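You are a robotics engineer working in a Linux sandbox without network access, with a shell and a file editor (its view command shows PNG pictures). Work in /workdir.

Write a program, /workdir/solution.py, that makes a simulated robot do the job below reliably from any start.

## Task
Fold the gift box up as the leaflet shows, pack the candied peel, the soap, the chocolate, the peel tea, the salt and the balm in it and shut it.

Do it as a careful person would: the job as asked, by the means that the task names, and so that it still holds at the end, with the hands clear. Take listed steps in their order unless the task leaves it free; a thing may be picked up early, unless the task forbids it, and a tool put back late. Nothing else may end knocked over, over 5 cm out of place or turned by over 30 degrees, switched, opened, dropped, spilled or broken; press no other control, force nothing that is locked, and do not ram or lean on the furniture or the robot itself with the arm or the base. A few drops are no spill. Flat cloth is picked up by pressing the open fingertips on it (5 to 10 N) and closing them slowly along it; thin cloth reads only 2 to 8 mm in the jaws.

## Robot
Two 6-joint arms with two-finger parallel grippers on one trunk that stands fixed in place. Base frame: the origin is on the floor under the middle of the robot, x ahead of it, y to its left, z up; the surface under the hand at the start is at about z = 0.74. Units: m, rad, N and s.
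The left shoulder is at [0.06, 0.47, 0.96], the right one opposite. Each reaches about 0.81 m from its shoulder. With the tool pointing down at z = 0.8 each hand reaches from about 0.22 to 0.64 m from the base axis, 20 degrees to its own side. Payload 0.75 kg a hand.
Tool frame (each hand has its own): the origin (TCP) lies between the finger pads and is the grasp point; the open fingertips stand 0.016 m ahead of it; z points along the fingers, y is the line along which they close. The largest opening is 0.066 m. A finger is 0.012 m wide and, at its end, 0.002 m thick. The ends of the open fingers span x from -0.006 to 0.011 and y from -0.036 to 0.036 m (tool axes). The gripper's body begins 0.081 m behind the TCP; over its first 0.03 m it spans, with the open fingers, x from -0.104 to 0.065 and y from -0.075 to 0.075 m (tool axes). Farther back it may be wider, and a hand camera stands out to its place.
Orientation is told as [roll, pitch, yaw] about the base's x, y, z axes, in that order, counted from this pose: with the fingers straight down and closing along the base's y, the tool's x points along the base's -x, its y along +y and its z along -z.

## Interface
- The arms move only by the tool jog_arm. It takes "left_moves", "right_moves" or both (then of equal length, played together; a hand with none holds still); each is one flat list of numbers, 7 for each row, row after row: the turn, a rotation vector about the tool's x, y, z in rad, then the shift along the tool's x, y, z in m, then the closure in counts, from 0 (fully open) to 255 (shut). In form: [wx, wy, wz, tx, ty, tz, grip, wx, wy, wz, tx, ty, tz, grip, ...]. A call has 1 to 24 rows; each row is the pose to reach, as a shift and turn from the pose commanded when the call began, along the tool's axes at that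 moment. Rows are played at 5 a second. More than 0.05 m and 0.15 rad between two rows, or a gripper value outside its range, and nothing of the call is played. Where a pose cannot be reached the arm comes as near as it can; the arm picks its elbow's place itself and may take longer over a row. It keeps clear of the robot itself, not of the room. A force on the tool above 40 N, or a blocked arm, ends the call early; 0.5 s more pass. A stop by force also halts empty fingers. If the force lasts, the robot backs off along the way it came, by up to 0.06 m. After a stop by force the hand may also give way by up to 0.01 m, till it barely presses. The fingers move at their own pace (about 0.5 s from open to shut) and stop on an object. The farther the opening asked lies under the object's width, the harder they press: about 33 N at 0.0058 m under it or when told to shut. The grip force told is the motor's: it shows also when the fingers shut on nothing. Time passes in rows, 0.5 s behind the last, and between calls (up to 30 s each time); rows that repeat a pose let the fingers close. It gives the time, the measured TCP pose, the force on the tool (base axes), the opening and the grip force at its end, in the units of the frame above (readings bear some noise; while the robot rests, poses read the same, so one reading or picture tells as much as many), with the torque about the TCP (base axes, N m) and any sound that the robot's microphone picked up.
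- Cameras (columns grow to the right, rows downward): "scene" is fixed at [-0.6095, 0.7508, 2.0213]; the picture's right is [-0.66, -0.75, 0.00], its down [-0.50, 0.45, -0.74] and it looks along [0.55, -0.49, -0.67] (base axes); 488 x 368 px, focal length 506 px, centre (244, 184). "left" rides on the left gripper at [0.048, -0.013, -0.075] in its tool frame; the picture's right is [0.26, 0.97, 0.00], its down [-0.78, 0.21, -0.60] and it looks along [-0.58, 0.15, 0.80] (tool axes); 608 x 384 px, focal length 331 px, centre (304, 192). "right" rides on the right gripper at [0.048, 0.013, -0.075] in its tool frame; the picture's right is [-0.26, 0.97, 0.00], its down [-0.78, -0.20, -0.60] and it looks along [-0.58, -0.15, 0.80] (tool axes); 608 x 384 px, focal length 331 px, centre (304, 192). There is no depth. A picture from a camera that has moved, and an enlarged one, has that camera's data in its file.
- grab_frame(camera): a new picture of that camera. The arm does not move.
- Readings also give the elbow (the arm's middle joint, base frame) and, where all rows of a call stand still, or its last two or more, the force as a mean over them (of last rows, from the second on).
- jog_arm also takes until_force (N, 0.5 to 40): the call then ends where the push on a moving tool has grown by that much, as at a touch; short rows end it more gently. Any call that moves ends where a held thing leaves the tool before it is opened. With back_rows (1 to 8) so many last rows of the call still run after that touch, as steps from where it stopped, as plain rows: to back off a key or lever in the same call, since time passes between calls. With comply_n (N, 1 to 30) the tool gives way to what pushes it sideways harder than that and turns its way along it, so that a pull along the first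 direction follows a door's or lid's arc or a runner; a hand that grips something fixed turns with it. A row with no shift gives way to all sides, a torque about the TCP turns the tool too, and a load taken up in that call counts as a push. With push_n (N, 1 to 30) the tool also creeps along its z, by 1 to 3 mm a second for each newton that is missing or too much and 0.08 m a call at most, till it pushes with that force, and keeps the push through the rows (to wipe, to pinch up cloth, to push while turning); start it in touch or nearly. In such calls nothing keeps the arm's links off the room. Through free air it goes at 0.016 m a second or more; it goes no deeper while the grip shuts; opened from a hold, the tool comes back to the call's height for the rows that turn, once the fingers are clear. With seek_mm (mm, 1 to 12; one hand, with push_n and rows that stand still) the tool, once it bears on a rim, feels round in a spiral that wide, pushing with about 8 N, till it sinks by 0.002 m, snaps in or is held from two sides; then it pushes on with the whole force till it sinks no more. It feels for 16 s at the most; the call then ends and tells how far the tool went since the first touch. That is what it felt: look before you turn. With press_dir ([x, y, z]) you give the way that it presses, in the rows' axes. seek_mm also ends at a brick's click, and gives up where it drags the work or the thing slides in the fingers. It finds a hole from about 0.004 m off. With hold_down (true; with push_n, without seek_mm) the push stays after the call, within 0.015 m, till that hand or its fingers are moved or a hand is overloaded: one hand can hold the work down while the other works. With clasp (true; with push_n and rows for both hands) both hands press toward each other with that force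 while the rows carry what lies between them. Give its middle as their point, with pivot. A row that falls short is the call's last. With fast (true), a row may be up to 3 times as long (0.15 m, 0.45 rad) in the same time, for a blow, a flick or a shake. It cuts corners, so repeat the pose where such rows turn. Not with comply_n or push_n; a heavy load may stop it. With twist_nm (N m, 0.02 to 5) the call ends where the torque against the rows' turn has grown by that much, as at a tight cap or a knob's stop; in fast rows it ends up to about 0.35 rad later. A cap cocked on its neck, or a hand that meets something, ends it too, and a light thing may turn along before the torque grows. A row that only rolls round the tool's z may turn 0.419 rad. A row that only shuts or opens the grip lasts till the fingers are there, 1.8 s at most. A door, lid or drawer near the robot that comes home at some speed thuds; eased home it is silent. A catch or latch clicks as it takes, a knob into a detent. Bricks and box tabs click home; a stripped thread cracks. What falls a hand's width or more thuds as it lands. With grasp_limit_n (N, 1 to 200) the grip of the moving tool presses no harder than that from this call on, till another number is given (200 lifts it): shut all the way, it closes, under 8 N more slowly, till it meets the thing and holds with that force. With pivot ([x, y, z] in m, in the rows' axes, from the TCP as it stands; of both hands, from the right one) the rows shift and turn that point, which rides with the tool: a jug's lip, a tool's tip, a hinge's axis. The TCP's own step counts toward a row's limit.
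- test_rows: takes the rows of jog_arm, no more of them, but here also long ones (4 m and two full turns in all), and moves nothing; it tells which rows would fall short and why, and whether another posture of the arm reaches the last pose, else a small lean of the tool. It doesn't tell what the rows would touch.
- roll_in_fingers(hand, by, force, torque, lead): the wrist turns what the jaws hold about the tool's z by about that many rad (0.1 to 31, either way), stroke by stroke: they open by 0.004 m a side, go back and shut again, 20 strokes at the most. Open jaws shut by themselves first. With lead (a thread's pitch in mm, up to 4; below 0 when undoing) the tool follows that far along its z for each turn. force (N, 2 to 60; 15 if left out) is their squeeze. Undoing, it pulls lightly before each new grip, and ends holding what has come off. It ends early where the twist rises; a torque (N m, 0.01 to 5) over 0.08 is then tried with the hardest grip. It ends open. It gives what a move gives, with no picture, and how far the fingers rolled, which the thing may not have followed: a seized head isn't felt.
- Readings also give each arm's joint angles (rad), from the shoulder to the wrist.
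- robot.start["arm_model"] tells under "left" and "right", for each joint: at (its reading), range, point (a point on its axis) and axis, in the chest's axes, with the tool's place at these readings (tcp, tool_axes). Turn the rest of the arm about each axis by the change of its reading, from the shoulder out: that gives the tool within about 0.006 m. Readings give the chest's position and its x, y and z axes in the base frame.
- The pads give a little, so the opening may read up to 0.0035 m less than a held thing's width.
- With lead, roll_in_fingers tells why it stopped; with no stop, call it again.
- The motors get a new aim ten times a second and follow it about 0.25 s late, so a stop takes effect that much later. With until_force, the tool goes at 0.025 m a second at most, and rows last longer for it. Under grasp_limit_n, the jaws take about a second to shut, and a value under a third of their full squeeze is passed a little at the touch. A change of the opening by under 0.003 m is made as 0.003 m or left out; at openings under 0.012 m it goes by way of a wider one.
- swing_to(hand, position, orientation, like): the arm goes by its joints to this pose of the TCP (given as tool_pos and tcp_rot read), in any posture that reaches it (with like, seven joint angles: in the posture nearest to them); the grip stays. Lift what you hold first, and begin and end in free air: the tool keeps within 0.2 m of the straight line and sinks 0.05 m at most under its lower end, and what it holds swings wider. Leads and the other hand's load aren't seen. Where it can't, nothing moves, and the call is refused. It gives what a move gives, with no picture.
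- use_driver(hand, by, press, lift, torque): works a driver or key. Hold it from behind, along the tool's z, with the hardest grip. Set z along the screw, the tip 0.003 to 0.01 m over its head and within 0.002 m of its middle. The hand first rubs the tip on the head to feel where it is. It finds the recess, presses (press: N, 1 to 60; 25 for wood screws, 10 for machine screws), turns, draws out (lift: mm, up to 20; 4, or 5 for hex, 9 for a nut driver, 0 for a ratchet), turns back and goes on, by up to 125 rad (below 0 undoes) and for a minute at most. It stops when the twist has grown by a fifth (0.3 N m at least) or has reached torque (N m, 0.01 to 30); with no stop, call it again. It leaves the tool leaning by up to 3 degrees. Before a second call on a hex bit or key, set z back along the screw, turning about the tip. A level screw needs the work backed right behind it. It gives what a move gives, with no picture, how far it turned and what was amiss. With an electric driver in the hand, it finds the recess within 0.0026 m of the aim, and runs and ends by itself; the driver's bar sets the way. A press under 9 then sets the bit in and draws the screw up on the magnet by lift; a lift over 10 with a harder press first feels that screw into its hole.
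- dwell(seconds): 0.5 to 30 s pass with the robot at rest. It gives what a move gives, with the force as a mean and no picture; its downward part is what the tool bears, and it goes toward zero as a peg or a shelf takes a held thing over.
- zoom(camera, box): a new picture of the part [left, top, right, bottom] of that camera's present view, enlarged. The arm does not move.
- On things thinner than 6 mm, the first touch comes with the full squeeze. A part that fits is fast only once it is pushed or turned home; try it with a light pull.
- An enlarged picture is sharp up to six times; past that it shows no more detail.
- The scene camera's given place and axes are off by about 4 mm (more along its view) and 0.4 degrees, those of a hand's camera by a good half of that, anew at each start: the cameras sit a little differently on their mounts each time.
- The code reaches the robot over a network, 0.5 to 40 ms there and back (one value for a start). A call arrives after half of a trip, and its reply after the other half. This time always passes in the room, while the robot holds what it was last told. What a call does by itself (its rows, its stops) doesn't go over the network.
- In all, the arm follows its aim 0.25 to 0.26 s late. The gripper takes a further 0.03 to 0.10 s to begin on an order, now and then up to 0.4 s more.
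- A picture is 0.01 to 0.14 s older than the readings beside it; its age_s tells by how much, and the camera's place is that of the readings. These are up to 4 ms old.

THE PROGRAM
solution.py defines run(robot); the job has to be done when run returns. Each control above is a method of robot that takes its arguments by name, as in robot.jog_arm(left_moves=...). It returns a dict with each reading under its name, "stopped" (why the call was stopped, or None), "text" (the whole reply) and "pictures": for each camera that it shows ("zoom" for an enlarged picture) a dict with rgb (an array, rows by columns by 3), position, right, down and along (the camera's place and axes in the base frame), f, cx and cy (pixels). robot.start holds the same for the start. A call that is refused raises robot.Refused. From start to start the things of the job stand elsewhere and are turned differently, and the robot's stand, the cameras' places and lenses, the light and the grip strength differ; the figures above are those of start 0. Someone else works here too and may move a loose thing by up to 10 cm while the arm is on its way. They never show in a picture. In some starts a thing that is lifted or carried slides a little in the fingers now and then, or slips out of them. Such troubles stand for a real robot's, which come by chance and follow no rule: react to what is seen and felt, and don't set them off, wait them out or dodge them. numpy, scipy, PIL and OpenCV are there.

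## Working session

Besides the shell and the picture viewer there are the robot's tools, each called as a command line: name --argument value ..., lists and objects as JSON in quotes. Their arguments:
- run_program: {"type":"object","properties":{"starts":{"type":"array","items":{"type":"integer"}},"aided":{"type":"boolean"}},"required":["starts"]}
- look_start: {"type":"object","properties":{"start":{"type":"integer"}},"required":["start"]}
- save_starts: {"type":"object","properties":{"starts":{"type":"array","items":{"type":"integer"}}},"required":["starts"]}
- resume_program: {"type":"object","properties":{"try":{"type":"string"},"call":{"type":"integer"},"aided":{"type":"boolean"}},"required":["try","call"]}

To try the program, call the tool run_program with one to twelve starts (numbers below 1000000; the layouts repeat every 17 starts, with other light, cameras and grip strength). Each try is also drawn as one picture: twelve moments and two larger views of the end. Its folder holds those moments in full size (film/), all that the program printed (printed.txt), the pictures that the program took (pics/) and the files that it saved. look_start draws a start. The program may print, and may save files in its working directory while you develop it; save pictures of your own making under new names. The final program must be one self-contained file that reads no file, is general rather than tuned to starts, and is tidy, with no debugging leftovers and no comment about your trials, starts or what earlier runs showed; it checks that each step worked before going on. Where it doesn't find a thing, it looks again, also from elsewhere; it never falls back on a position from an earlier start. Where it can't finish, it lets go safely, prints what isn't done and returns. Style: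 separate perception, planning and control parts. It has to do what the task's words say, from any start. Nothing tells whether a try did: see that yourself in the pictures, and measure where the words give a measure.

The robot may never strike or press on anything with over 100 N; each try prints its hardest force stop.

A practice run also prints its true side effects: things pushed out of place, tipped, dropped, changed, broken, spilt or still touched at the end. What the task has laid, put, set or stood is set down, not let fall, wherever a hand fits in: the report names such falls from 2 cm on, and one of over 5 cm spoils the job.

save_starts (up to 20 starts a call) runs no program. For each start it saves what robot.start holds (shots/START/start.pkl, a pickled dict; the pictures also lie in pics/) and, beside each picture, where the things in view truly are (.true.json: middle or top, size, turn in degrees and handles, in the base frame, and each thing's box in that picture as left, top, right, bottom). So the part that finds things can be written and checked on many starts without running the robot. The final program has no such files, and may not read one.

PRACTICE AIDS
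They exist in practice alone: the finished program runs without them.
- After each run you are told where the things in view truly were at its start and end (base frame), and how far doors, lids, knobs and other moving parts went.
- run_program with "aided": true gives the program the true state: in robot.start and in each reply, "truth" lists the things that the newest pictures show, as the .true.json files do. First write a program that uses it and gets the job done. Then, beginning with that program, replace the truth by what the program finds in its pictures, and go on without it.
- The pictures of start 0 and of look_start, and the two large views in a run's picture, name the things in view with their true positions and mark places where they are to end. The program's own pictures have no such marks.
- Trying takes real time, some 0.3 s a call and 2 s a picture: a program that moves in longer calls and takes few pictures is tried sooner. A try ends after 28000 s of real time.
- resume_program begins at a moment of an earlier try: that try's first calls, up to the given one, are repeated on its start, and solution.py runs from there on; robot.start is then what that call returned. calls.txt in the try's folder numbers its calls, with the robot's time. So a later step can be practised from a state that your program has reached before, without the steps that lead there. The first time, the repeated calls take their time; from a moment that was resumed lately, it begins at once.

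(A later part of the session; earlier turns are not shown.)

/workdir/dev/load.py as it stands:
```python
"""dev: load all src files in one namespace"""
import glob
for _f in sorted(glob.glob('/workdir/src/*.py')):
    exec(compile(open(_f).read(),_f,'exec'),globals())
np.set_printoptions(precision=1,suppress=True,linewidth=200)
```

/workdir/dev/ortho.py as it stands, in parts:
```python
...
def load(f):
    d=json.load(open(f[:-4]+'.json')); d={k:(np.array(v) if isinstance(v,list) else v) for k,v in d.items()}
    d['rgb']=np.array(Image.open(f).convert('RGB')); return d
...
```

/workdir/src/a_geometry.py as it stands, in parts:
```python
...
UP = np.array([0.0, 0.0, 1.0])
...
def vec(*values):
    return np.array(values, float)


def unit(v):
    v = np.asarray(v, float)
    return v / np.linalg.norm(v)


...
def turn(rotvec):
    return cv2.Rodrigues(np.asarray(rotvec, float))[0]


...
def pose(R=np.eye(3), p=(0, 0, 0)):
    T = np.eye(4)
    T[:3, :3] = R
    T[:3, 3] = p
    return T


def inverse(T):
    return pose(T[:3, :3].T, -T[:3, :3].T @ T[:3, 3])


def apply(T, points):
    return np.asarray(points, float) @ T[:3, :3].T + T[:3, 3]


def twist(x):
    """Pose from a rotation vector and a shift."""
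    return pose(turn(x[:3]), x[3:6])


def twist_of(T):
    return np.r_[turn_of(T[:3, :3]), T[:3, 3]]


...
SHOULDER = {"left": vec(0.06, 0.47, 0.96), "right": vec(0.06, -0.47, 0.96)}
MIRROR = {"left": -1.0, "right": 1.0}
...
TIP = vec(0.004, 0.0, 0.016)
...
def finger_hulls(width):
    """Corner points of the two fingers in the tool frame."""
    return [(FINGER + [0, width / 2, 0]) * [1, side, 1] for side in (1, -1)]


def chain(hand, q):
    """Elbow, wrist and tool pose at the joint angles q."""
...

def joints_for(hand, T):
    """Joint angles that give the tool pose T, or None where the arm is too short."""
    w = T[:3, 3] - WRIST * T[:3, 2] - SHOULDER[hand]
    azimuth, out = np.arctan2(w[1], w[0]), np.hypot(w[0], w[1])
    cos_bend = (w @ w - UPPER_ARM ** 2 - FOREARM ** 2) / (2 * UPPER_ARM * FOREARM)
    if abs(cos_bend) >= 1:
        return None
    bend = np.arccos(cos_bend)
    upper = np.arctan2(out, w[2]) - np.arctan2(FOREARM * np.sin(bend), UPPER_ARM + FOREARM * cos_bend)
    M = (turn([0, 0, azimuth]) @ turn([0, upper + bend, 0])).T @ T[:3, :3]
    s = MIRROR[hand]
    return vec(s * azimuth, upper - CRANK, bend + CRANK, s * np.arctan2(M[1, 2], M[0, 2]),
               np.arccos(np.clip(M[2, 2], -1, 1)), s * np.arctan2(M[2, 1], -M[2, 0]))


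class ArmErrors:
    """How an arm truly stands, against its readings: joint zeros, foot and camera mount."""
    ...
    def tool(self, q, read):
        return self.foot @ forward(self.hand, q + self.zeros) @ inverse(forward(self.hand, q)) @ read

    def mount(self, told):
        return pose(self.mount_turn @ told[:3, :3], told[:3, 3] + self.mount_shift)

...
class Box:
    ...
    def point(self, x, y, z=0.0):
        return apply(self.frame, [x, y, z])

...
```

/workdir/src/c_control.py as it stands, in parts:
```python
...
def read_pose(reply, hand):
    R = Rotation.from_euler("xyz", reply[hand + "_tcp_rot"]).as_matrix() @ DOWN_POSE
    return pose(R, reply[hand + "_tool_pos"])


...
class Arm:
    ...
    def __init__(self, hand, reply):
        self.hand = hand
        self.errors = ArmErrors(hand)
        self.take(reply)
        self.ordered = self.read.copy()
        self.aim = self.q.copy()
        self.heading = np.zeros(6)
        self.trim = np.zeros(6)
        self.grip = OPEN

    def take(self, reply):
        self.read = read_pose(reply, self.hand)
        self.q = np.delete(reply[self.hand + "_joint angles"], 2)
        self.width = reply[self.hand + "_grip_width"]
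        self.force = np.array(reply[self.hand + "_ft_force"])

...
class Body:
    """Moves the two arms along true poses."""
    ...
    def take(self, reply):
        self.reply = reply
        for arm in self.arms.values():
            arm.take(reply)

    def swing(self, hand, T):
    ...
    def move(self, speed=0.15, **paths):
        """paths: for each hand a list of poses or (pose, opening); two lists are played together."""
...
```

```bash
cd /workdir; cat > src/b_perception.py <<'EOF'

# ======================================================================
# Perception
# ======================================================================

def camera_pose(picture):
    u, _, v = np.linalg.svd(np.column_stack([picture["right"], picture["down"], picture["along"]]))
    return pose(u @ v, picture["position"])


def sample(image, uv):
    grid = uv.reshape(-1, 1, 2) if uv.ndim == 2 else uv
    grid = grid.astype(np.float32)
    return cv2.remap(image, grid[..., 0], grid[..., 1], cv2.INTER_LINEAR).reshape(uv.shape[:-1] + image.shape[2:])


def in_front(points, near=0.01):
    """The part of a polygon (camera frame) that lies before the camera."""
    kept = []
    for a, b in zip(points, np.roll(points, -1, 0)):
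        if a[2] >= near:
            kept.append(a)
        if (a[2] >= near) != (b[2] >= near):
            kept.append(a + (b - a) * (near - a[2]) / (b[2] - a[2]))
    return np.array(kept)


class View:
    """A picture from a hand's camera, with the arm's state at that time."""

    def __init__(self, picture, hand, told_mount, width, errors):
        self.rgb, self.f = picture["rgb"], picture["f"]
        self.centre = vec(picture["cx"] - 0.5, picture["cy"] - 0.5)
        self.shape = self.rgb.shape[:2]
        self.hand, self.told_mount, self.width = hand, told_mount, width
        self.read = camera_pose(picture) @ inverse(told_mount)
        self.q = joints_for(hand, self.read)
        self.camera = self.camera_by(errors)
        soft = cv2.GaussianBlur(self.rgb.astype(np.float32), (0, 0), 0.7)
        self.warmth = soft[..., 0] - soft[..., 2]
        tint = np.log(soft[..., 0] + 12) - np.log(soft[..., 2] + 12)
        self.tint = tint
        self.hidden = np.zeros(self.shape, np.float32)
        for hull in finger_hulls(width):
            self.hide(apply(inverse(errors.mount(told_mount)), hull), 8 if errors.values.any() else 20)

    def camera_by(self, errors):
        return errors.tool(self.q, self.read) @ errors.mount(self.told_mount)

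    def pixels(self, Q):
        """Pixels of points given in the camera's frame."""
        return self.centre + self.f * Q[..., :2] / np.maximum(Q[..., 2:], 1e-3)

    def project(self, P):
        return self.pixels(apply(inverse(self.camera), P))

    def on_plane(self, uv, z):
        rays = np.concatenate([(uv - self.centre) / self.f, np.ones(uv.shape[:-1] + (1,))], -1) @ self.camera[:3, :3].T
        return self.camera[:3, 3] + rays * ((z - self.camera[2, 3]) / np.minimum(rays[..., 2:], -1e-3))

    def hide(self, Q, margin, near=0.006):
        """Marks what the convex body with the corners Q (camera frame) covers."""
        front, back = Q[Q[:, 2] >= near], Q[Q[:, 2] < near]
        if len(front) == 0:
            return
        if len(back):
            t = (near - front[:, None, 2]) / (back[None, :, 2] - front[:, None, 2])
            front = np.vstack([front, (front[:, None] + t[..., None] * (back[None] - front[:, None])).reshape(-1, 3)])
        hull = cv2.convexHull(np.clip(self.pixels(front), -2e4, 2e4).astype(np.int32))
        cv2.fillConvexPoly(self.hidden, hull, 1.0)
        cv2.polylines(self.hidden, [hull], True, 1.0, 2 * margin)

    def card_edges(self, uv, outward, reach, hidden=None):
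        """How far along `outward` the card ends, near each pixel uv, and where such an end was found."""
        k = 3
        steps = np.arange(-reach - k, reach + k + 1.0)
        line = uv[:, None] + steps[None, :, None] * outward[:, None]
        warmth, tint = sample(self.warmth, line), sample(self.tint, line)
        lost = sample(1 - (self.hidden if hidden is None else hidden), line) < 0.99

        def at(offset):
            return slice(k + offset, len(steps) - k + offset)

        drop = warmth[:, at(-1)] - warmth[:, at(1)] + 0.5 * (warmth[:, at(-2)] - warmth[:, at(2)])
        fits = (tint[:, at(-3)] > 0.2) & (tint[:, at(-3)] - tint[:, at(3)] > 0.15) & ~lost[:, at(-3)] & ~lost[:, at(3)]
        score = np.where(fits, drop, 0) * np.exp(-0.5 * (steps[at(0)] / (0.9 * reach)) ** 2)
        i, j = np.arange(len(uv)), np.clip(score.argmax(1), 1, score.shape[1] - 2)
        a, b, c = drop[i, j - 1], drop[i, j], drop[i, j + 1]
        offset = steps[at(0)][j] + np.clip(0.5 * (a - c) / np.minimum(a - 2 * b + c, -1e-3), -1, 1)
        visible = ~lost[:, len(steps) // 2]
        return offset, (score[i, j] > 8) & visible, visible


def _rim_points(step=0.004):
    rows = []
    for index, name in enumerate(NAMES):
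        for a, b in zip(OUTLINES[name], np.roll(OUTLINES[name], -1, 0)):
            n = int(np.linalg.norm(b - a) / step)
            rows += [[index, *(a + (k + 0.5) / n * (b - a)), *unit(b - a)] for k in range(n)]
    rows = np.array(rows)
    return rows[:, 0].astype(int), rows[:, 1:4], rows[:, 4:]


def _carried_by(name):
    return [] if name is None else [name] + _carried_by(PANELS[name][0])


RIM_PANEL, RIM_POINT, RIM_WAY = _rim_points()
MOVES = np.array([[crease in _carried_by(name) for crease in NAMES] for name in NAMES])


def box_mask(view, box, camera=None):
    to_camera = inverse(view.camera if camera is None else camera)
    mask = np.zeros(view.shape, np.uint8)
    for name, frame in box.frames().items():
        Q = in_front(apply(to_camera @ frame, OUTLINES[name]))
        if len(Q) > 2:
            cv2.fillPoly(mask, [np.round(np.clip(view.pixels(Q), -3e4, 3e4) * 16).astype(np.int32)], 1, 8, 4)
    return mask.astype(np.float32)


def silhouette(view, box, camera):
    """Points on the box's outline as seen: their panels, places (camera frame) and outward ways (picture)."""
    frames = box.frames()
    T = np.array([inverse(camera) @ frames[name] for name in NAMES])[RIM_PANEL]
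    Q = np.einsum("nij,nj->ni", T[:, :3, :3], RIM_POINT) + T[:, :3, 3]
    uv = view.pixels(Q)
    along = view.pixels(Q + 1e-3 * np.einsum("nij,nj->ni", T[:, :3, :3], RIM_WAY)) - uv
    outward = along[:, ::-1] * [1, -1] / (np.linalg.norm(along, axis=1, keepdims=True) + 1e-9)
    mask = box_mask(view, box, camera)
    step = sample(mask, uv - 3 * outward) - sample(mask, uv + 3 * outward)
    outward *= np.sign(step)[:, None]
    keep = ((abs(step) > 0.8) & (Q[:, 2] > 0.03) & (sample(mask, uv + 6 * outward) < 0.2)
            & np.all((uv > 5) & (uv < vec(*view.shape[::-1]) - 6), axis=1))
    face = T[:, :3, 2]
    Q = Q + face * np.sign(((view.pixels(Q + 1e-3 * face) - uv) * outward).sum(1))[:, None] * CARD / 2
    return RIM_PANEL[keep], Q[keep], outward[keep]


def pixel_rates(view, Q, outward):
    """Pixels moved outward for each metre that the points Q move (camera frame)."""
    return np.column_stack([outward, -(outward * Q[:, :2]).sum(1) / Q[:, 2]]) * view.f / Q[:, 2:]


def robust_step(J, offsets, prior, pull, reach):
    """Least squares that lets go of strays; gives the step, its information and the residuals."""
    x = np.zeros(J.shape[1])
    for scale in (1.0, 0.5, 0.25, 0.25, 0.25, 0.25):
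        weight = 1 / (1 + ((offsets - J @ x) / (scale * reach)) ** 2) / (reach / 3) ** 2
        information = (J * weight[:, None]).T @ J
        x = np.linalg.solve(information + prior, (J * weight[:, None]).T @ offsets + prior @ pull)
    return x, information, offsets - J @ x


def fit_camera(view, box, camera, reaches=(40, 40, 30, 20, 14, 10, 6, 4, 3, 3)):
    """The camera's pose by the box's outline, its information, and the share of the outline that agrees."""
    prior = np.diag([1 / 0.02 ** 2] * 3 + [1 / 0.004 ** 2] * 3)
    for reach in reaches:
        _, Q, outward = silhouette(view, box, camera)
        if len(Q) < 20:
            return None
        offsets, found, visible = view.card_edges(view.pixels(Q), outward, reach)
        if found.sum() < 20:
            return None
        rates = pixel_rates(view, Q[found], outward[found])
        J = -np.hstack([np.cross(Q[found], rates), rates])
        x, information, rest = robust_step(J, offsets[found], prior, np.zeros(6), reach)
        camera = camera @ twist(x)
    return camera, information, (abs(rest) < 1).sum() / max(visible.sum(), 60)


def search_blank(view):
    """Likely places of the flat blank, by matching its shape with the card seen on the table."""
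    cell, low = 0.006, vec(-0.15, -0.55)
    grid = low + cell * np.stack(np.mgrid[:190, :200], -1)
    Q = apply(inverse(view.camera), np.concatenate([grid, np.full(grid.shape[:2] + (1,), TABLE)], -1))
    uv = view.pixels(Q)
    seen = sample(1 - view.hidden, uv) * (Q[..., 2] > 0.02)
    evidence = (np.where(sample(view.tint, uv) > 0.25, 1.0, -1.0) * seen).astype(np.float32)
    half, found = 60, []
    for yaw in np.arange(-np.pi, np.pi, rad(6)):
        shape = np.zeros((2 * half + 1,) * 2, np.float32)
        for name in NAMES:
            corners = (OUTLINES[name] @ turn([0, 0, yaw]).T)[:, 1::-1] / cell + half
            cv2.fillPoly(shape, [np.round(corners * 16).astype(np.int32)], 1.0, 8, 4)
        score = cv2.matchTemplate(evidence, shape, cv2.TM_CCORR)
        at = np.unravel_index(score.argmax(), score.shape)
        found.append((score.max(), [*(low + cell * (np.array(at) + half)), yaw]))
    return [place for _, place in sorted(found, key=lambda item: -item[0])[:8]]


def finger_edges():
    """Points and ways along the fingers' outline as their own camera sees it, and a point within."""
    y, rows = OPEN / 2, []
    lines = (((0.0008, y, 0.016), (0.0074, y, 0.016), 8),
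             ((-0.0014, y + 0.0002, 0.014), (-0.0149, y + 0.0038, -0.024), 16),
             ((0.0095, y + 0.0041, 0.013), (0.0152, y + 0.015, -0.014), 16))
    for side in (vec(1, 1, 1), vec(1, -1, 1)):
        for a, b, n in lines:
            a, b = side * a, side * b
            rows += [[a + t * (b - a), unit(b - a), side * (0.002, y + 0.004, -0.002)] for t in np.linspace(0, 1, n)]
    return np.moveaxis(np.array(rows), 1, 0)


def find_fingertips(views):
    """Where the middle between the open fingertips lies in the camera's frame, from views over the card."""
    to_camera = inverse(views[0].told_mount)
    points, ways, within = finger_edges()
    shift, nothing = np.zeros(3), np.zeros(views[0].shape, np.float32)
    for reach in (30, 30, 18, 10, 5, 3, 3):
        Q = apply(to_camera, points) + shift
        uv = views[0].pixels(Q)
        along = views[0].pixels(Q + 1e-3 * ways @ to_camera[:3, :3].T) - uv
        inward = along[:, ::-1] * [1, -1] / np.linalg.norm(along, axis=1, keepdims=True)
        inward *= np.sign(((views[0].pixels(apply(to_camera, within) + shift) - uv) * inward).sum(1))[:, None]
        seen = [view.card_edges(uv, inward, reach, nothing) for view in views]
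        J = np.vstack([pixel_rates(views[0], Q, inward)[found] for _, found, _ in seen])
        offsets = np.concatenate([offsets[found] for offsets, found, _ in seen])
        x, information, _ = robust_step(J, offsets, np.eye(3) / 0.003 ** 2, -shift, reach)
        shift += x
    return apply(to_camera, TIP) + shift, information


def whitener(information, noise):
    """Weights for a measurement with that information and some further, independent noise."""
    n = len(information)
    covariance = np.linalg.inv(information + 1e-3 * np.eye(n)) + np.diag(np.square(noise))
    return np.linalg.cholesky(np.linalg.inv(covariance)).T


def calibrate(sightings, fingertips, places):
    """The errors of both arms and the blank's places that best explain all sightings.

    A sighting is (view, number of the blank's place, camera pose in the blank's frame, information).
    """
    n = len(ArmErrors.SPREAD)
    weights = [whitener(information / 4, [0.0015] * 3 + [0.0004] * 3) for *_, information in sightings]
    tip_weights = {hand: whitener(information / 4, [0.0002] * 3) for hand, (_, information) in fingertips.items()}
    mounts = {view.hand: view.told_mount for view, *_ in sightings}

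    def unpack(x):
        return {hand: ArmErrors(hand, x[k * n:(k + 1) * n]) for k, hand in enumerate(HANDS)}, x[2 * n:].reshape(-1, 3)

    def misfit(x):
        errors, places = unpack(x)
        rows = [x[:2 * n] / np.tile(ArmErrors.SPREAD, 2)]
        for hand, (tip, _) in fingertips.items():
            rows.append(tip_weights[hand] @ (apply(inverse(errors[hand].mount(mounts[hand])), TIP) - tip))
        for (view, number, camera, _), weight in zip(sightings, weights):
            seen = Box(places[number]).frame @ camera
            rows.append(weight @ twist_of(inverse(seen) @ view.camera_by(errors[view.hand])))
        return np.concatenate(rows)

    x = np.r_[np.zeros(2 * n), np.ravel(places)]
    x = least_squares(misfit, x, x_scale=0.01, max_nfev=15).x
    x = least_squares(misfit, x, x_scale=0.01, loss="soft_l1", f_scale=2.0, max_nfev=15).x
    rest = np.sqrt((misfit(x)[-6 * len(sightings):].reshape(-1, 6) ** 2).mean(1))
    return (*unpack(x), rest)
EOF
cat > dev/t_cal.py <<'EOF'
from load import *
import pickle,time
for run in ['006_start0','006_start3']:
    tp,log=pickle.load(open(f'../runs/{run}/calib.pkl','rb'))
    s=pickle.load(open(f'../shots/{run[-1]}/start.pkl','rb'))
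    told={h:inverse(read_pose(s,h))@camera_pose(s['pictures'][h]) for h in HANDS}
    S=[];V={h:[] for h in HANDS}; t=time.time()
    for L in log:
        h=L['hand']; v=View(L['c'],h,told[h],0.066,ArmErrors(h)); V[h].append(v)
        best=None
        for pl in search_blank(v)[:4]:
            r=fit_camera(v,Box(pl),v.camera)
            if r and (best is None or r[2]>best[1][2]): best=(pl,r)
        pl,(cam,info,sh)=best; print(round(sh,2),end=' ')
        if sh>0.6: S.append((v,0,inverse(Box(pl).frame)@cam,info))
    print(time.time()-t); t=time.time()
    ft={h:find_fingertips(V[h]) for h in HANDS}
    print([(ft[h][0]-apply(inverse(told[h]),TIP))*1000 for h in HANDS])
    E,pl,rest=calibrate(S,ft,[tp]); print(time.time()-t,pl*1000,np.array(tp)*1000,rest)
    for h in HANDS: print(E[h].values*1000)
    for k in (3,4,6):
        S2=[x for x in S if x[0].hand=='left'][:k]+[x for x in S if x[0].hand=='right'][:k]
        E2,pl2,_=calibrate(S2,{h:find_fingertips(V[h][:k]) for h in HANDS},[tp])
        d=np.array([apply(inverse(Box(pl[0]).frame)@E[v.hand].tool(v.q,v.read),TIP)-apply(inverse(Box(pl2[0]).frame)@E2[v.hand].tool(v.q,v.read),TIP) for v,*_ in S])
        print(k,np.sqrt((d**2).mean(0))*1000,abs(d).max(0)*1000)
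EOF
cd dev; python3 t_cal.py
```

```text
0.4 0.94 0.98 0.7 0.97 0.96 0.97 0.97 0.93 0.96 0.99 0.99 0.98 0.97 0.98 0.98 0.99 0.99 0.98 0.97 0.84 1.0 0.99 0.81 1.0 0.99 0.96 0.18 0.98 0.96 0.98 0.98 0.99 0.97 1.0 0.99 0.99 0.97 0.09 0.69 0.95 1.0 0.99 1.0 8.823583126068115
[array([0.7, 1.1, 2.2]), array([-1.7,  0.7,  5.4])]
3.2461729049682617 [[384.7  50.4  76.9]] [388.8  54.7  85.1] [ 0.7  0.5  0.9  0.5  0.3  0.5  0.3  0.3  0.7  1.1  0.6  0.3  0.6  1.2  1.3  0.5  0.5  0.3  0.5 13.8  0.5  0.4  0.7  0.6  0.6  0.4  0.3  0.3  0.6  0.3  0.3  0.3  0.2  0.3  0.6  0.3  1.2  0.4  0.5
  0.5  0.4]
[ -3.6  -0.5   1.4  40.1   4.2 -42.4   2.6  -6.1   0.   -0.5  -1.9   0.4   1.7   0.    1.2  -1.   -1.3]
[ -3.    1.9   0.5 -14.5  39.   46.1  -1.1  -0.1  -0.    0.5   0.1   0.3   1.7  -0.    2.7   2.7  -4. ]
3 [1.  0.6 0.6] [2.5 1.  1.2]
4 [0.6 0.4 0.3] [1.5 0.7 0.8]
6 [0.4 0.3 0.4] [1.1 0.8 0.7]
0.92 0.99 0.99 1.0 0.97 0.74 0.99 0.59 0.93 0.98 0.79 0.97 0.98 0.96 0.99 0.96 0.98 0.96 0.99 0.94 0.96 0.96 0.99 0.5 0.29 0.94 0.97 0.12 0.99 0.95 0.96 0.72 0.4 0.24 0.98 0.97 0.98 0.97 0.92 0.96 0.96 0.99 0.97 0.95 8.330719709396362
[array([ 2.2, -1.4, -5. ]), array([-3.3,  4. ,  3.5])]
2.292957067489624 [[ 422.5   74.8 -337.6]] [ 419.5   76.5 -331. ] [0.6 0.3 0.3 0.7 0.2 0.7 0.3 0.7 0.2 1.1 0.5 0.5 0.7 0.4 0.2 0.4 0.7 0.8 0.6 0.6 0.7 0.2 0.4 0.6 0.3 0.7 0.5 1.  0.4 0.5 0.4 0.3 0.5 0.4 0.4 0.4 0.4 0.3]
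[ 30.8   6.6  -4.2 -87.2 -22.9  17.3   1.9  -5.9  -0.6  -3.7  -3.1  -2.5  -3.2  -0.1  -4.5  -1.2   3.4]
[  6.2   1.7  -4.7 -40.7   8.7 -67.3  -3.6  -0.3   0.6   3.7  -1.5  -1.1  -1.2  -0.5   4.1   4.4  -0.5]
3 [0.8 0.3 0.6] [1.8 0.6 1.5]
4 [0.7 0.3 0.5] [1.7 0.7 1.1]
6 [0.7 0.2 0.4] [1.5 0.6 0.9]
```

```bash
cd /workdir
cat >> src/c_control.py <<'EOF'

    def look(self, hand):
        """A picture from that hand's camera, once the arm has come to rest."""
        arm = self.arms[hand]
        self.take(self.robot.dwell(seconds=0.5))
        picture = self.robot.grab_frame(camera=hand)["pictures"][hand]
        return View(picture, hand, arm.told_mount, arm.width, arm.errors)
EOF
python3 - <<'EOF'
s=open('/workdir/src/c_control.py').read()
s=s.replace("""        self.take(reply)
        self.ordered""","""        self.take(reply)
        self.told_mount = inverse(self.read) @ camera_pose(reply["pictures"][hand])
        self.ordered""")
open('/workdir/src/c_control.py','w').write(s)
EOF
cat > dev/dv.py <<'EOF'
from load import *
import pickle,os,json
from PIL import Image
class Rec:
    """counts calls, keeps last truth"""
    def __init__(s,robot): s._r=robot; s.n=0; s.start=robot.start; s.Refused=robot.Refused; s.truth=robot.start.get('truth'); s.log=[]
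    def __getattr__(s,k):
        f=getattr(s._r,k)
        def g(**kw):
            s.n+=1; r=f(**kw)
            if r.get('truth'): s.truth=r['truth']
            if r.get('stopped'): print('  STOP',s.n,r['stopped'])
            for key in r:
                if 'sound' in key or 'heard' in key: print('  SOUND',s.n,r[key])
            return r
        return g
SHORT={'right side':'RS','left side':'LS','right back ear':'RBE','left back ear':'LBE','right front ear':'RFE','left front ear':'LFE','front wall':'FW','wall top':'WT','inner wall':'IW','back wall':'BW','lid':'LID','right lid wing':'RW','left lid wing':'LW','lid flap':'FLAP'}
LONG={v:k for k,v in SHORT.items()}
def tr(robot,allp=False):
    if not robot.truth: return ''
    d={t['name']:t for t in robot.truth}; b=d.get('gift box')
    o=f"box {b['centre']} y{b['yaw']:.0f} t{b['tilt']} " if b else ''
    return o+' '.join(f"{SHORT[n]}={d['gift box '+n]['now']:.0f}" for n in SHORT if 'gift box '+n in d and (allp or abs(d['gift box '+n]['now'])>0.6))
def ckpt(name,robot,state):
    import copy
    B=state['B']; r=B.robot; B.robot=None; rep=B.reply; B.reply={k:v for k,v in rep.items() if k!='pictures'}
    pickle.dump((robot.n,state),open(name+'.pkl','wb')); B.robot=r; print('CKPT',name,robot.n)
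def resume(path,robot):
    n,state=pickle.load(open('/workdir/runs/'+path+'.pkl','rb')); robot.n=n; state['B'].robot=robot; return state
def hand_pose(point,z,y,local=TIP):
    z=unit(z); y=unit(np.asarray(y,float)-np.dot(y,z)*z); R=np.column_stack([np.cross(y,z),y,z])
    return pose(R,np.asarray(point)-R@local)
def lean(way,a): return unit(way)*np.sin(rad(a))-UP*np.cos(rad(a))
def shifted(T,d): return pose(T[:3,:3],T[:3,3]+np.asarray(d,float))
PARK={'left':pose(DOWN_POSE,[0.3,0.45,1.0]),'right':pose(DOWN_POSE,[0.3,-0.45,1.0])}
def devcal(B,n=5):
    rng=np.random.default_rng(2); s=B.robot.start
    v=View(s['pictures']['left'],'left',B.arms['left'].told_mount,OPEN,ArmErrors('left'))
    fits=[(fit_camera(v,Box(p),v.camera),p) for p in search_blank(v)[:5]]
    r,place=max([f for f in fits if f[0]],key=lambda f:f[0][2]); box=Box(place); S=[];V={h:[] for h in HANDS}
    for hand,other in (('left','right'),('right','left')):
        B.swing(other,PARK[other]); k=0; arm=B.arms[hand]
        while k<n:
            p=rng.uniform([0.25,-0.2,0.82],[0.5,0.3,0.96])
            R=turn(np.append(rng.normal(0,0.4,2),0))@turn([0,0,rng.uniform(-3,3)])@DOWN_POSE
            if R[2,2]>-0.75: continue
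            q=joints_for(hand,pose(R,p))
            if q is None or q[1]>1.15 or q[2]<0.3 or abs(q[3])>1.5 or q[4]>2.1 or q[4]<0.3 or abs(q[5])>2.9: continue
            cam=pose(R,p)@arm.told_mount; _,Q,_=silhouette(v,box,cam)
            if len(Q)==0 or (sample(v.hidden if hand=='left' else v.hidden[:,::-1].copy(),v.pixels(Q))<0.5).sum()<170: continue
            try: B.swing(hand,pose(R,p))
            except B.robot.Refused: continue
            w=B.look(hand); V[hand].append(w)
            fits=[(fit_camera(w,Box(p),w.camera),p) for p in [place]+search_blank(w)[:3]]
            r,pl=max([f for f in fits if f[0]],key=lambda f:f[0][2])
            if r[2]>0.85: S.append((w,0,inverse(Box(pl).frame)@r[0],r[1])); k+=1
    E,pl,rest=calibrate(S,{h:find_fingertips(V[h]) for h in HANDS},[place]); print('cal',pl*1000,rest)
    for h in HANDS: B.arms[h].errors=E[h]
    return Box(pl[0])
def snap(robot,P,half=0.1):
    c=pickle.load(open('/workdir/dev/scene_cam.pkl','rb')) if 'pictures' not in robot.start or 'scene' not in robot.start['pictures'] else robot.start['pictures']['scene']
    q=np.asarray(P)-c['position']; d=q@c['along']; u=c['cx']+c['f']*q@c['right']/d; v=c['cy']+c['f']*q@c['down']/d; w=c['f']*half/d
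    robot.zoom(camera='scene',box=[int(max(u-w,0)),int(max(v-.75*w,0)),int(min(u+w,488)),int(min(v+.75*w,368))])
def setcam(i):
    c=pickle.load(open(f'/workdir/shots/{i}/start.pkl','rb'))['pictures']['scene']; pickle.dump(c,open('/workdir/dev/scene_cam.pkl','wb'))
EOF
cd dev; python3 -c "from dv import *; setcam(11)"; cd ..
cat > solution.py <<'EOF'
import sys; sys.path.insert(0,'/workdir/dev')
from dv import *
def run(robot):
    robot=Rec(robot); B=Body(robot); box=devcal(B)
    B.swing('right',pose(DOWN_POSE,[0.35,-0.25,0.9]))
    ckpt('cal',robot,dict(B=B,box=box))
    L,R=B.arms['left'],B.arms['right']
    H=hand_pose(box.point(-0.03,0.03,0.0013),lean([0.5,-0.8,0],25),[0.8,0.5,0])
    B.swing('left',shifted(H,[0,0,0.08])); B.move(left=[(shifted(H,[0,0,0.01]),0)])
    for d in (5,2,0,-2,-4,-6,-8,-10,-13,-16):
        B.move(left=[shifted(H,[0,0,d/1000])],speed=0.03)
        print(d,(L.tool[:3,3]-H[:3,3])*1000,L.force)
    snap(robot,box.point(0,0),0.2); print(tr(robot))
EOF
```

```text
(no output)
```

run_program --starts '[11]' --aided true

```text
start 11: the program ran to its end; ended at 53 s after 49 calls; force stops 0; side effects: gift box is still touched; picture: runs/008_start11/film.png
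truly, at the start (base frame, m): gift box middle [0.399, 0.06, 0.741], turned 14.0 degrees; candied peel middle [0.353, -0.23, 0.749], turned -71.0 degrees; gift box inside top [0.398, 0.061, 0.743], turned 14.0 degrees; soap middle [0.479, -0.242, 0.749], turned -123.0 degrees; chocolate middle [0.572, -0.156, 0.748], turned -77.0 degrees; peel tea middle [0.299, -0.372, 0.749], turned -97.0 degrees; salt middle [0.419, -0.365, 0.749], turned -114.0 degrees; balm middle [0.607, -0.331, 0.748], turned -76.0 degrees; gift box left side middle [0.278, 0.029, 0.741], turned to 0.0 degrees (shut 90.0, open 0.0); gift box left front ear middle [0.305, -0.075, 0.741], turned to -0.0 degrees (shut 90.0, open 0.0); gift box left back ear middle [0.252, 0.133, 0.741], turned to 0.0 degrees (shut 90.0, open 0.0); gift box front wall middle [0.426, -0.046, 0.741], turned to -0.0 degrees (shut 90.0, open 0.0); gift box wall top middle [0.433, -0.076, 0.741], turned to -0.0 degrees (shut 90.0, open 0.0); gift box back wall middle [0.372, 0.166, 0.741], turned to -0.0 degrees (shut 90.0, open 0.0); gift box inner wall middle [0.441, -0.106, 0.741], turned to -0.0 degrees (shut 90.0, open 0.0); gift box left lid wing middle [0.236, 0.242, 0.741], turned to 0.0 degrees (shut 90.0, open 0.0)
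truly, at the end (base frame, m): gift box middle [0.408, 0.049, 0.741], turned 15.0 degrees; candied peel middle [0.353, -0.23, 0.749], turned -71.0 degrees; gift box inside top [0.408, 0.05, 0.743], turned 15.0 degrees; soap middle [0.479, -0.242, 0.749], turned -123.0 degrees; chocolate middle [0.572, -0.156, 0.748], turned -77.0 degrees; peel tea middle [0.299, -0.372, 0.749], turned -97.0 degrees; salt middle [0.419, -0.365, 0.749], turned -114.0 degrees; balm middle [0.607, -0.331, 0.748], turned -76.0 degrees; gift box back wall middle [0.381, 0.154, 0.741], turned to 0.0 degrees (shut 90.0, open 0.0); gift box left side middle [0.288, 0.017, 0.742], turned to 0.0 degrees (shut 90.0, open 0.0); gift box left back ear middle [0.261, 0.122, 0.742], turned to 0.0 degrees (shut 90.0, open 0.0); gift box front wall middle [0.436, -0.057, 0.742], turned to 0.0 degrees (shut 90.0, open 0.0); gift box right side middle [0.528, 0.08, 0.742], turned to 0.0 degrees (shut 90.0, open 0.0); gift box left front ear middle [0.315, -0.087, 0.742], turned to 0.0 degrees (shut 90.0, open 0.0); gift box right back ear middle [0.501, 0.184, 0.742], turned to 0.0 degrees (shut 90.0, open 0.0); gift box lid middle [0.355, 0.255, 0.741], turned to -0.0 degrees (shut 90.0, open 0.0)
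truly, parts that move: gift box left side turns from 90 (shut) to 0 (open) degrees: 0 at the start, 0 to 0 on the way, 0 at the end; gift box left front ear turns from 90 (shut) to 0 (open) degrees: -0 at the start, -0 to -0 on the way, 0 at the end; gift box left back ear turns from 90 (shut) to 0 (open) degrees: 0 at the start, 0 to 0 on the way, 0 at the end; gift box front wall turns from 90 (shut) to 0 (open) degrees: -0 at the start, -0 to -0 on the way, 0 at the end; gift box wall top turns from 90 (shut) to 0 (open) degrees: -0 at the start, -0 to -0 on the way, -0 at the end; gift box back wall turns from 90 (shut) to 0 (open) degrees: -0 at the start, -0 to -0 on the way, 0 at the end; gift box inner wall turns from 90 (shut) to 0 (open) degrees: -0 at the start, -0 to -0 on the way, -0 at the end; gift box left lid wing turns from 90 (shut) to 0 (open) degrees: 0 at the start, 0 to 0 on the way, 0 at the end
cal [[399.4  57.7 248.2]] [0.7 0.5 0.7 0.4 0.3 0.2 0.3 0.5 0.3 0.4]
CKPT cal 36
5 [-3.3  1.   3.7] [-1.1  0.5  2.8]
2 [-3.8  0.6  0.9] [-1.2  2.2  2.4]
0 [-3.8  0.8 -0.3] [-5.   4.8  5.4]
-2 [-3.4  0.1 -0.2] [-6.1  6.6  9.4]
-4 [-2.1 -1.4 -0.5] [-5.2  7.2 11.3]
-6 [-1.1 -2.4 -0.4] [-5.8  7.8 13.6]
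-8 [ 0.6 -4.9 -0.5] [-4.8  5.8 14.2]
-10 [ 0.9 -5.3 -0.5] [-6.9  7.5 16.8]
-13 [ 2.4 -6.8 -0.5] [-6.9  8.6 19.1]
-16 [ 4.9 -9.7 -0.4] [-6.4  7.2 18.1]
box [0.408, 0.049, 0.741] y15 t0
```

```bash
cd /workdir; cat >> src/a_geometry.py <<'EOF'
EOF
python3 - <<'EOF'
s=open('/workdir/src/a_geometry.py').read()
s=s.replace('''def joints_for(hand, T):''','''def joint_loads(hand, q, point, force):
    """The torques with which the joints exert that force at that point."""
    s = MIRROR[hand]
    elbow, wrist, tool = chain(hand, q)
    across = turn([0, 0, s * q[0]])[:, 1]
    forearm = unit(wrist - elbow)
    axes = [s * UP, across, across, s * forearm, turn(s * q[3] * forearm) @ across, s * tool[:3, 2]]
    hubs = [SHOULDER[hand], SHOULDER[hand], elbow, wrist, wrist, wrist]
    return np.array([axis @ np.cross(point - hub, force) for axis, hub in zip(axes, hubs)])


def joints_for(hand, T):''')
open('/workdir/src/a_geometry.py','w').write(s)
EOF
cat > solution.py <<'EOF'
import sys; sys.path.insert(0,'/workdir/dev')
from dv import *
K=vec(43,265,227,10,37,10.4)
def run(robot):
    robot=Rec(robot); S=resume('008_start11/cal',robot); B,box=S['B'],S['box']
    L,R=B.arms['left'],B.arms['right']
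    H=hand_pose(box.point(-0.03,0.03,0.0013),lean([0.5,-0.8,0],20),[0.8,0.5,0])
    B.swing('left',shifted(H,[0,0,0.08])); B.move(left=[(shifted(H,[0,0,0.01]),0)])
    B.move(left=[H],speed=0.03)
    for F in ([0,0,0],[0,0,-5],[0,0,-10],[0,0,-15],[0,0,-20],[0,0,-15],[1.6,1,-15],[3.2,2,-15],[4.8,3,-15],[0,0,-15],[1,-1.6,-15],[2,-3.2,-15],[3,-4.8,-15],[4,-6.4,-15],[5,-8,-15],[6,-9.6,-15],[0,0,-15],[0,0,0]):
        L.trim=joint_loads('left',L.aim,apply(H,TIP),vec(*F))/K
        B.move(left=[H,H,H,H],speed=0.03)
        print(F,(apply(L.tool,TIP)-apply(H,TIP))*1000,B.reply.get('left_mean force'),(L.q-L.aim)*1000,L.trim*1000,tr(robot))
    snap(robot,box.point(0,0),0.2); print(tr(robot))
EOF
```

```text
(no output)
```

resume_program --try "008_start11" --call 36 --aided true

```text
start 11: the program ran to its end; ended at 70 s after 22 calls; force stops 0; side effects: gift box is still touched; picture: runs/009_start11/film.png
truly, at the start (base frame, m): gift box middle [0.399, 0.06, 0.741], turned 14.0 degrees; candied peel middle [0.353, -0.23, 0.749], turned -71.0 degrees; gift box inside top [0.398, 0.061, 0.743], turned 14.0 degrees; soap middle [0.479, -0.242, 0.749], turned -123.0 degrees; chocolate middle [0.572, -0.156, 0.748], turned -77.0 degrees; peel tea middle [0.299, -0.372, 0.749], turned -97.0 degrees; salt middle [0.419, -0.365, 0.749], turned -114.0 degrees; balm middle [0.607, -0.331, 0.748], turned -76.0 degrees; gift box left side middle [0.278, 0.029, 0.741], turned to 0.0 degrees (shut 90.0, open 0.0); gift box left front ear middle [0.305, -0.075, 0.741], turned to -0.0 degrees (shut 90.0, open 0.0); gift box left back ear middle [0.252, 0.133, 0.741], turned to 0.0 degrees (shut 90.0, open 0.0); gift box front wall middle [0.426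, -0.046, 0.741], turned to -0.0 degrees (shut 90.0, open 0.0); gift box wall top middle [0.433, -0.076, 0.741], turned to -0.0 degrees (shut 90.0, open 0.0); gift box back wall middle [0.372, 0.166, 0.741], turned to -0.0 degrees (shut 90.0, open 0.0); gift box inner wall middle [0.441, -0.106, 0.741], turned to -0.0 degrees (shut 90.0, open 0.0); gift box left lid wing middle [0.236, 0.242, 0.741], turned to 0.0 degrees (shut 90.0, open 0.0)
truly, at the end (base frame, m): gift box middle [0.4, 0.058, 0.741], turned 14.0 degrees; candied peel middle [0.353, -0.23, 0.749], turned -71.0 degrees; gift box inside top [0.399, 0.059, 0.743], turned 14.0 degrees; soap middle [0.479, -0.242, 0.749], turned -123.0 degrees; chocolate middle [0.572, -0.156, 0.748], turned -77.0 degrees; peel tea middle [0.299, -0.372, 0.749], turned -97.0 degrees; salt middle [0.419, -0.365, 0.749], turned -114.0 degrees; balm middle [0.607, -0.331, 0.748], turned -76.0 degrees; gift box back wall middle [0.373, 0.164, 0.742], turned to 0.0 degrees (shut 90.0, open 0.0); gift box left side middle [0.279, 0.028, 0.742], turned to 0.0 degrees (shut 90.0, open 0.0); gift box left back ear middle [0.253, 0.132, 0.742], turned to 0.0 degrees (shut 90.0, open 0.0); gift box front wall middle [0.426, -0.048, 0.742], turned to 0.0 degrees (shut 90.0, open 0.0); gift box right side middle [0.52, 0.088, 0.742], turned to 0.0 degrees (shut 90.0, open 0.0); gift box left front ear middle [0.305, -0.077, 0.742], turned to 0.0 degrees (shut 90.0, open 0.0); gift box right back ear middle [0.494, 0.192, 0.742], turned to 0.0 degrees (shut 90.0, open 0.0); gift box wall top middle [0.434, -0.078, 0.742], turned to -0.0 degrees (shut 90.0, open 0.0)
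truly, parts that move: gift box left side turns from 90 (shut) to 0 (open) degrees: 0 at the start, 0 to 0 on the way, 0 at the end; gift box left front ear turns from 90 (shut) to 0 (open) degrees: -0 at the start, -0 to -0 on the way, 0 at the end; gift box left back ear turns from 90 (shut) to 0 (open) degrees: 0 at the start, 0 to 0 on the way, 0 at the end; gift box front wall turns from 90 (shut) to 0 (open) degrees: -0 at the start, -0 to -0 on the way, 0 at the end; gift box wall top turns from 90 (shut) to 0 (open) degrees: -0 at the start, -0 to -0 on the way, -0 at the end; gift box back wall turns from 90 (shut) to 0 (open) degrees: -0 at the start, -0 to -0 on the way, 0 at the end; gift box inner wall turns from 90 (shut) to 0 (open) degrees: -0 at the start, -0 to -0 on the way, -0 at the end; gift box left lid wing turns from 90 (shut) to 0 (open) degrees: 0 at the start, 0 to 0 on the way, 0 at the end
[0.399, 0.059, 0.741] y14 t0 
[0, 0, -10] [-2.8  0.7 -0.8] [0.5, 0.47, 12.55] [ 2.7 -2.3  3.  -0.8  4.5 -1.6] [ 0.  18.7 12.  -1.9 19.1  0.7] box [0.399, 0.059, 0.741] y14 t0 
[0, 0, -15] [-2.8  0.8 -0.8] [2.31, -1.25, 16.39] [ 3.7 -2.3  3.  -5.8  4.5  5.4] [ 0.  28.  18.  -2.9 28.6  1.1] box [0.399, 0.059, 0.741] y14 t0 
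[0, 0, -20] [-2.8  0.9 -0.8] [1.85, -2.29, 18.87] [  0.7  -2.3   3.    9.2   6.5 -12.6] [ 0.  37.3 24.  -3.9 38.1  1.5] box [0.399, 0.06, 0.741] y14 t0 
[0, 0, -15] [-3.   1.  -0.8] [2.18, -1.34, 16.22] [ 2.7 -2.3  3.   1.2  6.5  1.4] [ 0.  28.  18.  -2.9 28.6  1.1] box [0.399, 0.06, 0.741] y14 t0 
[1.6, 1, -15] [-2.9  1.  -0.8] [-0.1, -5.89, 16.49] [ 2.7 -2.3  3.  -2.8  6.5 -1.6] [-21.6  27.8  17.6 -18.9  26.8   0.7] box [0.399, 0.06, 0.741] y14 t0 
[3.2, 2, -15] [-2.   2.2 -0.8] [-3.32, -6.06, 17.04] [  3.7  -2.3   3.  -21.8   8.5   3.4] [-43.2  27.6  17.2 -34.9  25.1   0.3] box [0.399, 0.061, 0.741] y14 t0 
[4.8, 3, -15] [-0.7  3.6 -0.8] [-8.75, -3.44, 21.16] [  2.7  -2.3   2.  -33.8  11.5  -1.6] [-64.7  27.5  16.8 -51.   23.3  -0.1] box [0.4, 0.062, 0.741] y14 t0 
[0, 0, -15] [-0.6  3.6 -0.7] [-0.98, 2.28, 20.03] [-4.3 -2.3  2.   1.2 13.5 -5.6] [ 0.  28.  18.  -2.9 28.6  1.1] box [0.4, 0.062, 0.741] y14 t0 
[1, -1.6, -15] [-0.5  3.6 -0.8] [-0.43, 4.01, 21.67] [-3.3 -2.3  2.  -4.8 11.5 -1.6] [ 2.2 26.4 14.5 -0.8 18.2  0.7] box [0.401, 0.062, 0.741] y14 t0 
[2, -3.2, -15] [-0.1  2.5 -1.1] [-1.7, 5.33, 20.91] [ -4.3  -0.3   2.    6.2   6.5 -10.6] [ 4.4 24.9 10.9  1.3  7.9  0.4] box [0.401, 0.061, 0.741] y14 t0 
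[3, -4.8, -15] [ 0.6  1.1 -0.7] [-2.18, 6.5, 20.09] [-3.3  1.7  2.   2.2 -3.5 -5.6] [ 6.6 23.4  7.4  3.5 -2.4 -0. ] box [0.402, 0.06, 0.741] y14 t0 
[4, -6.4, -15] [ 0.7  0.5 -0.8] [-4.26, 9.37, 19.09] [-1.3  1.7  2.   1.2 -5.5  0.4] [  8.8  21.8   3.8   5.6 -12.8  -0.4] box [0.402, 0.059, 0.741] y14 t0 
[5, -8, -15] [ 1.6 -1.5 -0.9] [-4.15, 8.23, 16.25] [  0.7   3.7   2.    1.2 -17.5   0.4] [ 10.9  20.3   0.3   7.7 -23.1  -0.8] box [0.403, 0.057, 0.741] y14 t0 
[6, -9.6, -15] [ 2.2 -4.6 -0.6] [-3.32, 7.37, 13.4] [  2.7   4.7   2.   13.2 -31.5  -6.6] [ 13.1  18.7  -3.2   9.8 -33.5  -1.2] box [0.403, 0.054, 0.741] y14 t0 
[0, 0, -15] [-1.3 -0.6 -0.9] [2.76, -2.42, 13.71] [ 2.7  1.7 -2.   6.2  4.5 -6.6] [ 0.  28.  18.  -2.9 28.6  1.1] box [0.4, 0.057, 0.741] y14 t0 
[0, 0, 0] [-1.5 -0.3 -0.9] [0.82, -1.71, 6.76] [  2.7   1.7   0.    8.2   3.5 -10.6] [0. 0. 0. 0. 0. 0.] box [0.4, 0.058, 0.741] y14 t0 
box [0.4, 0.058, 0.741] y14 t0
```

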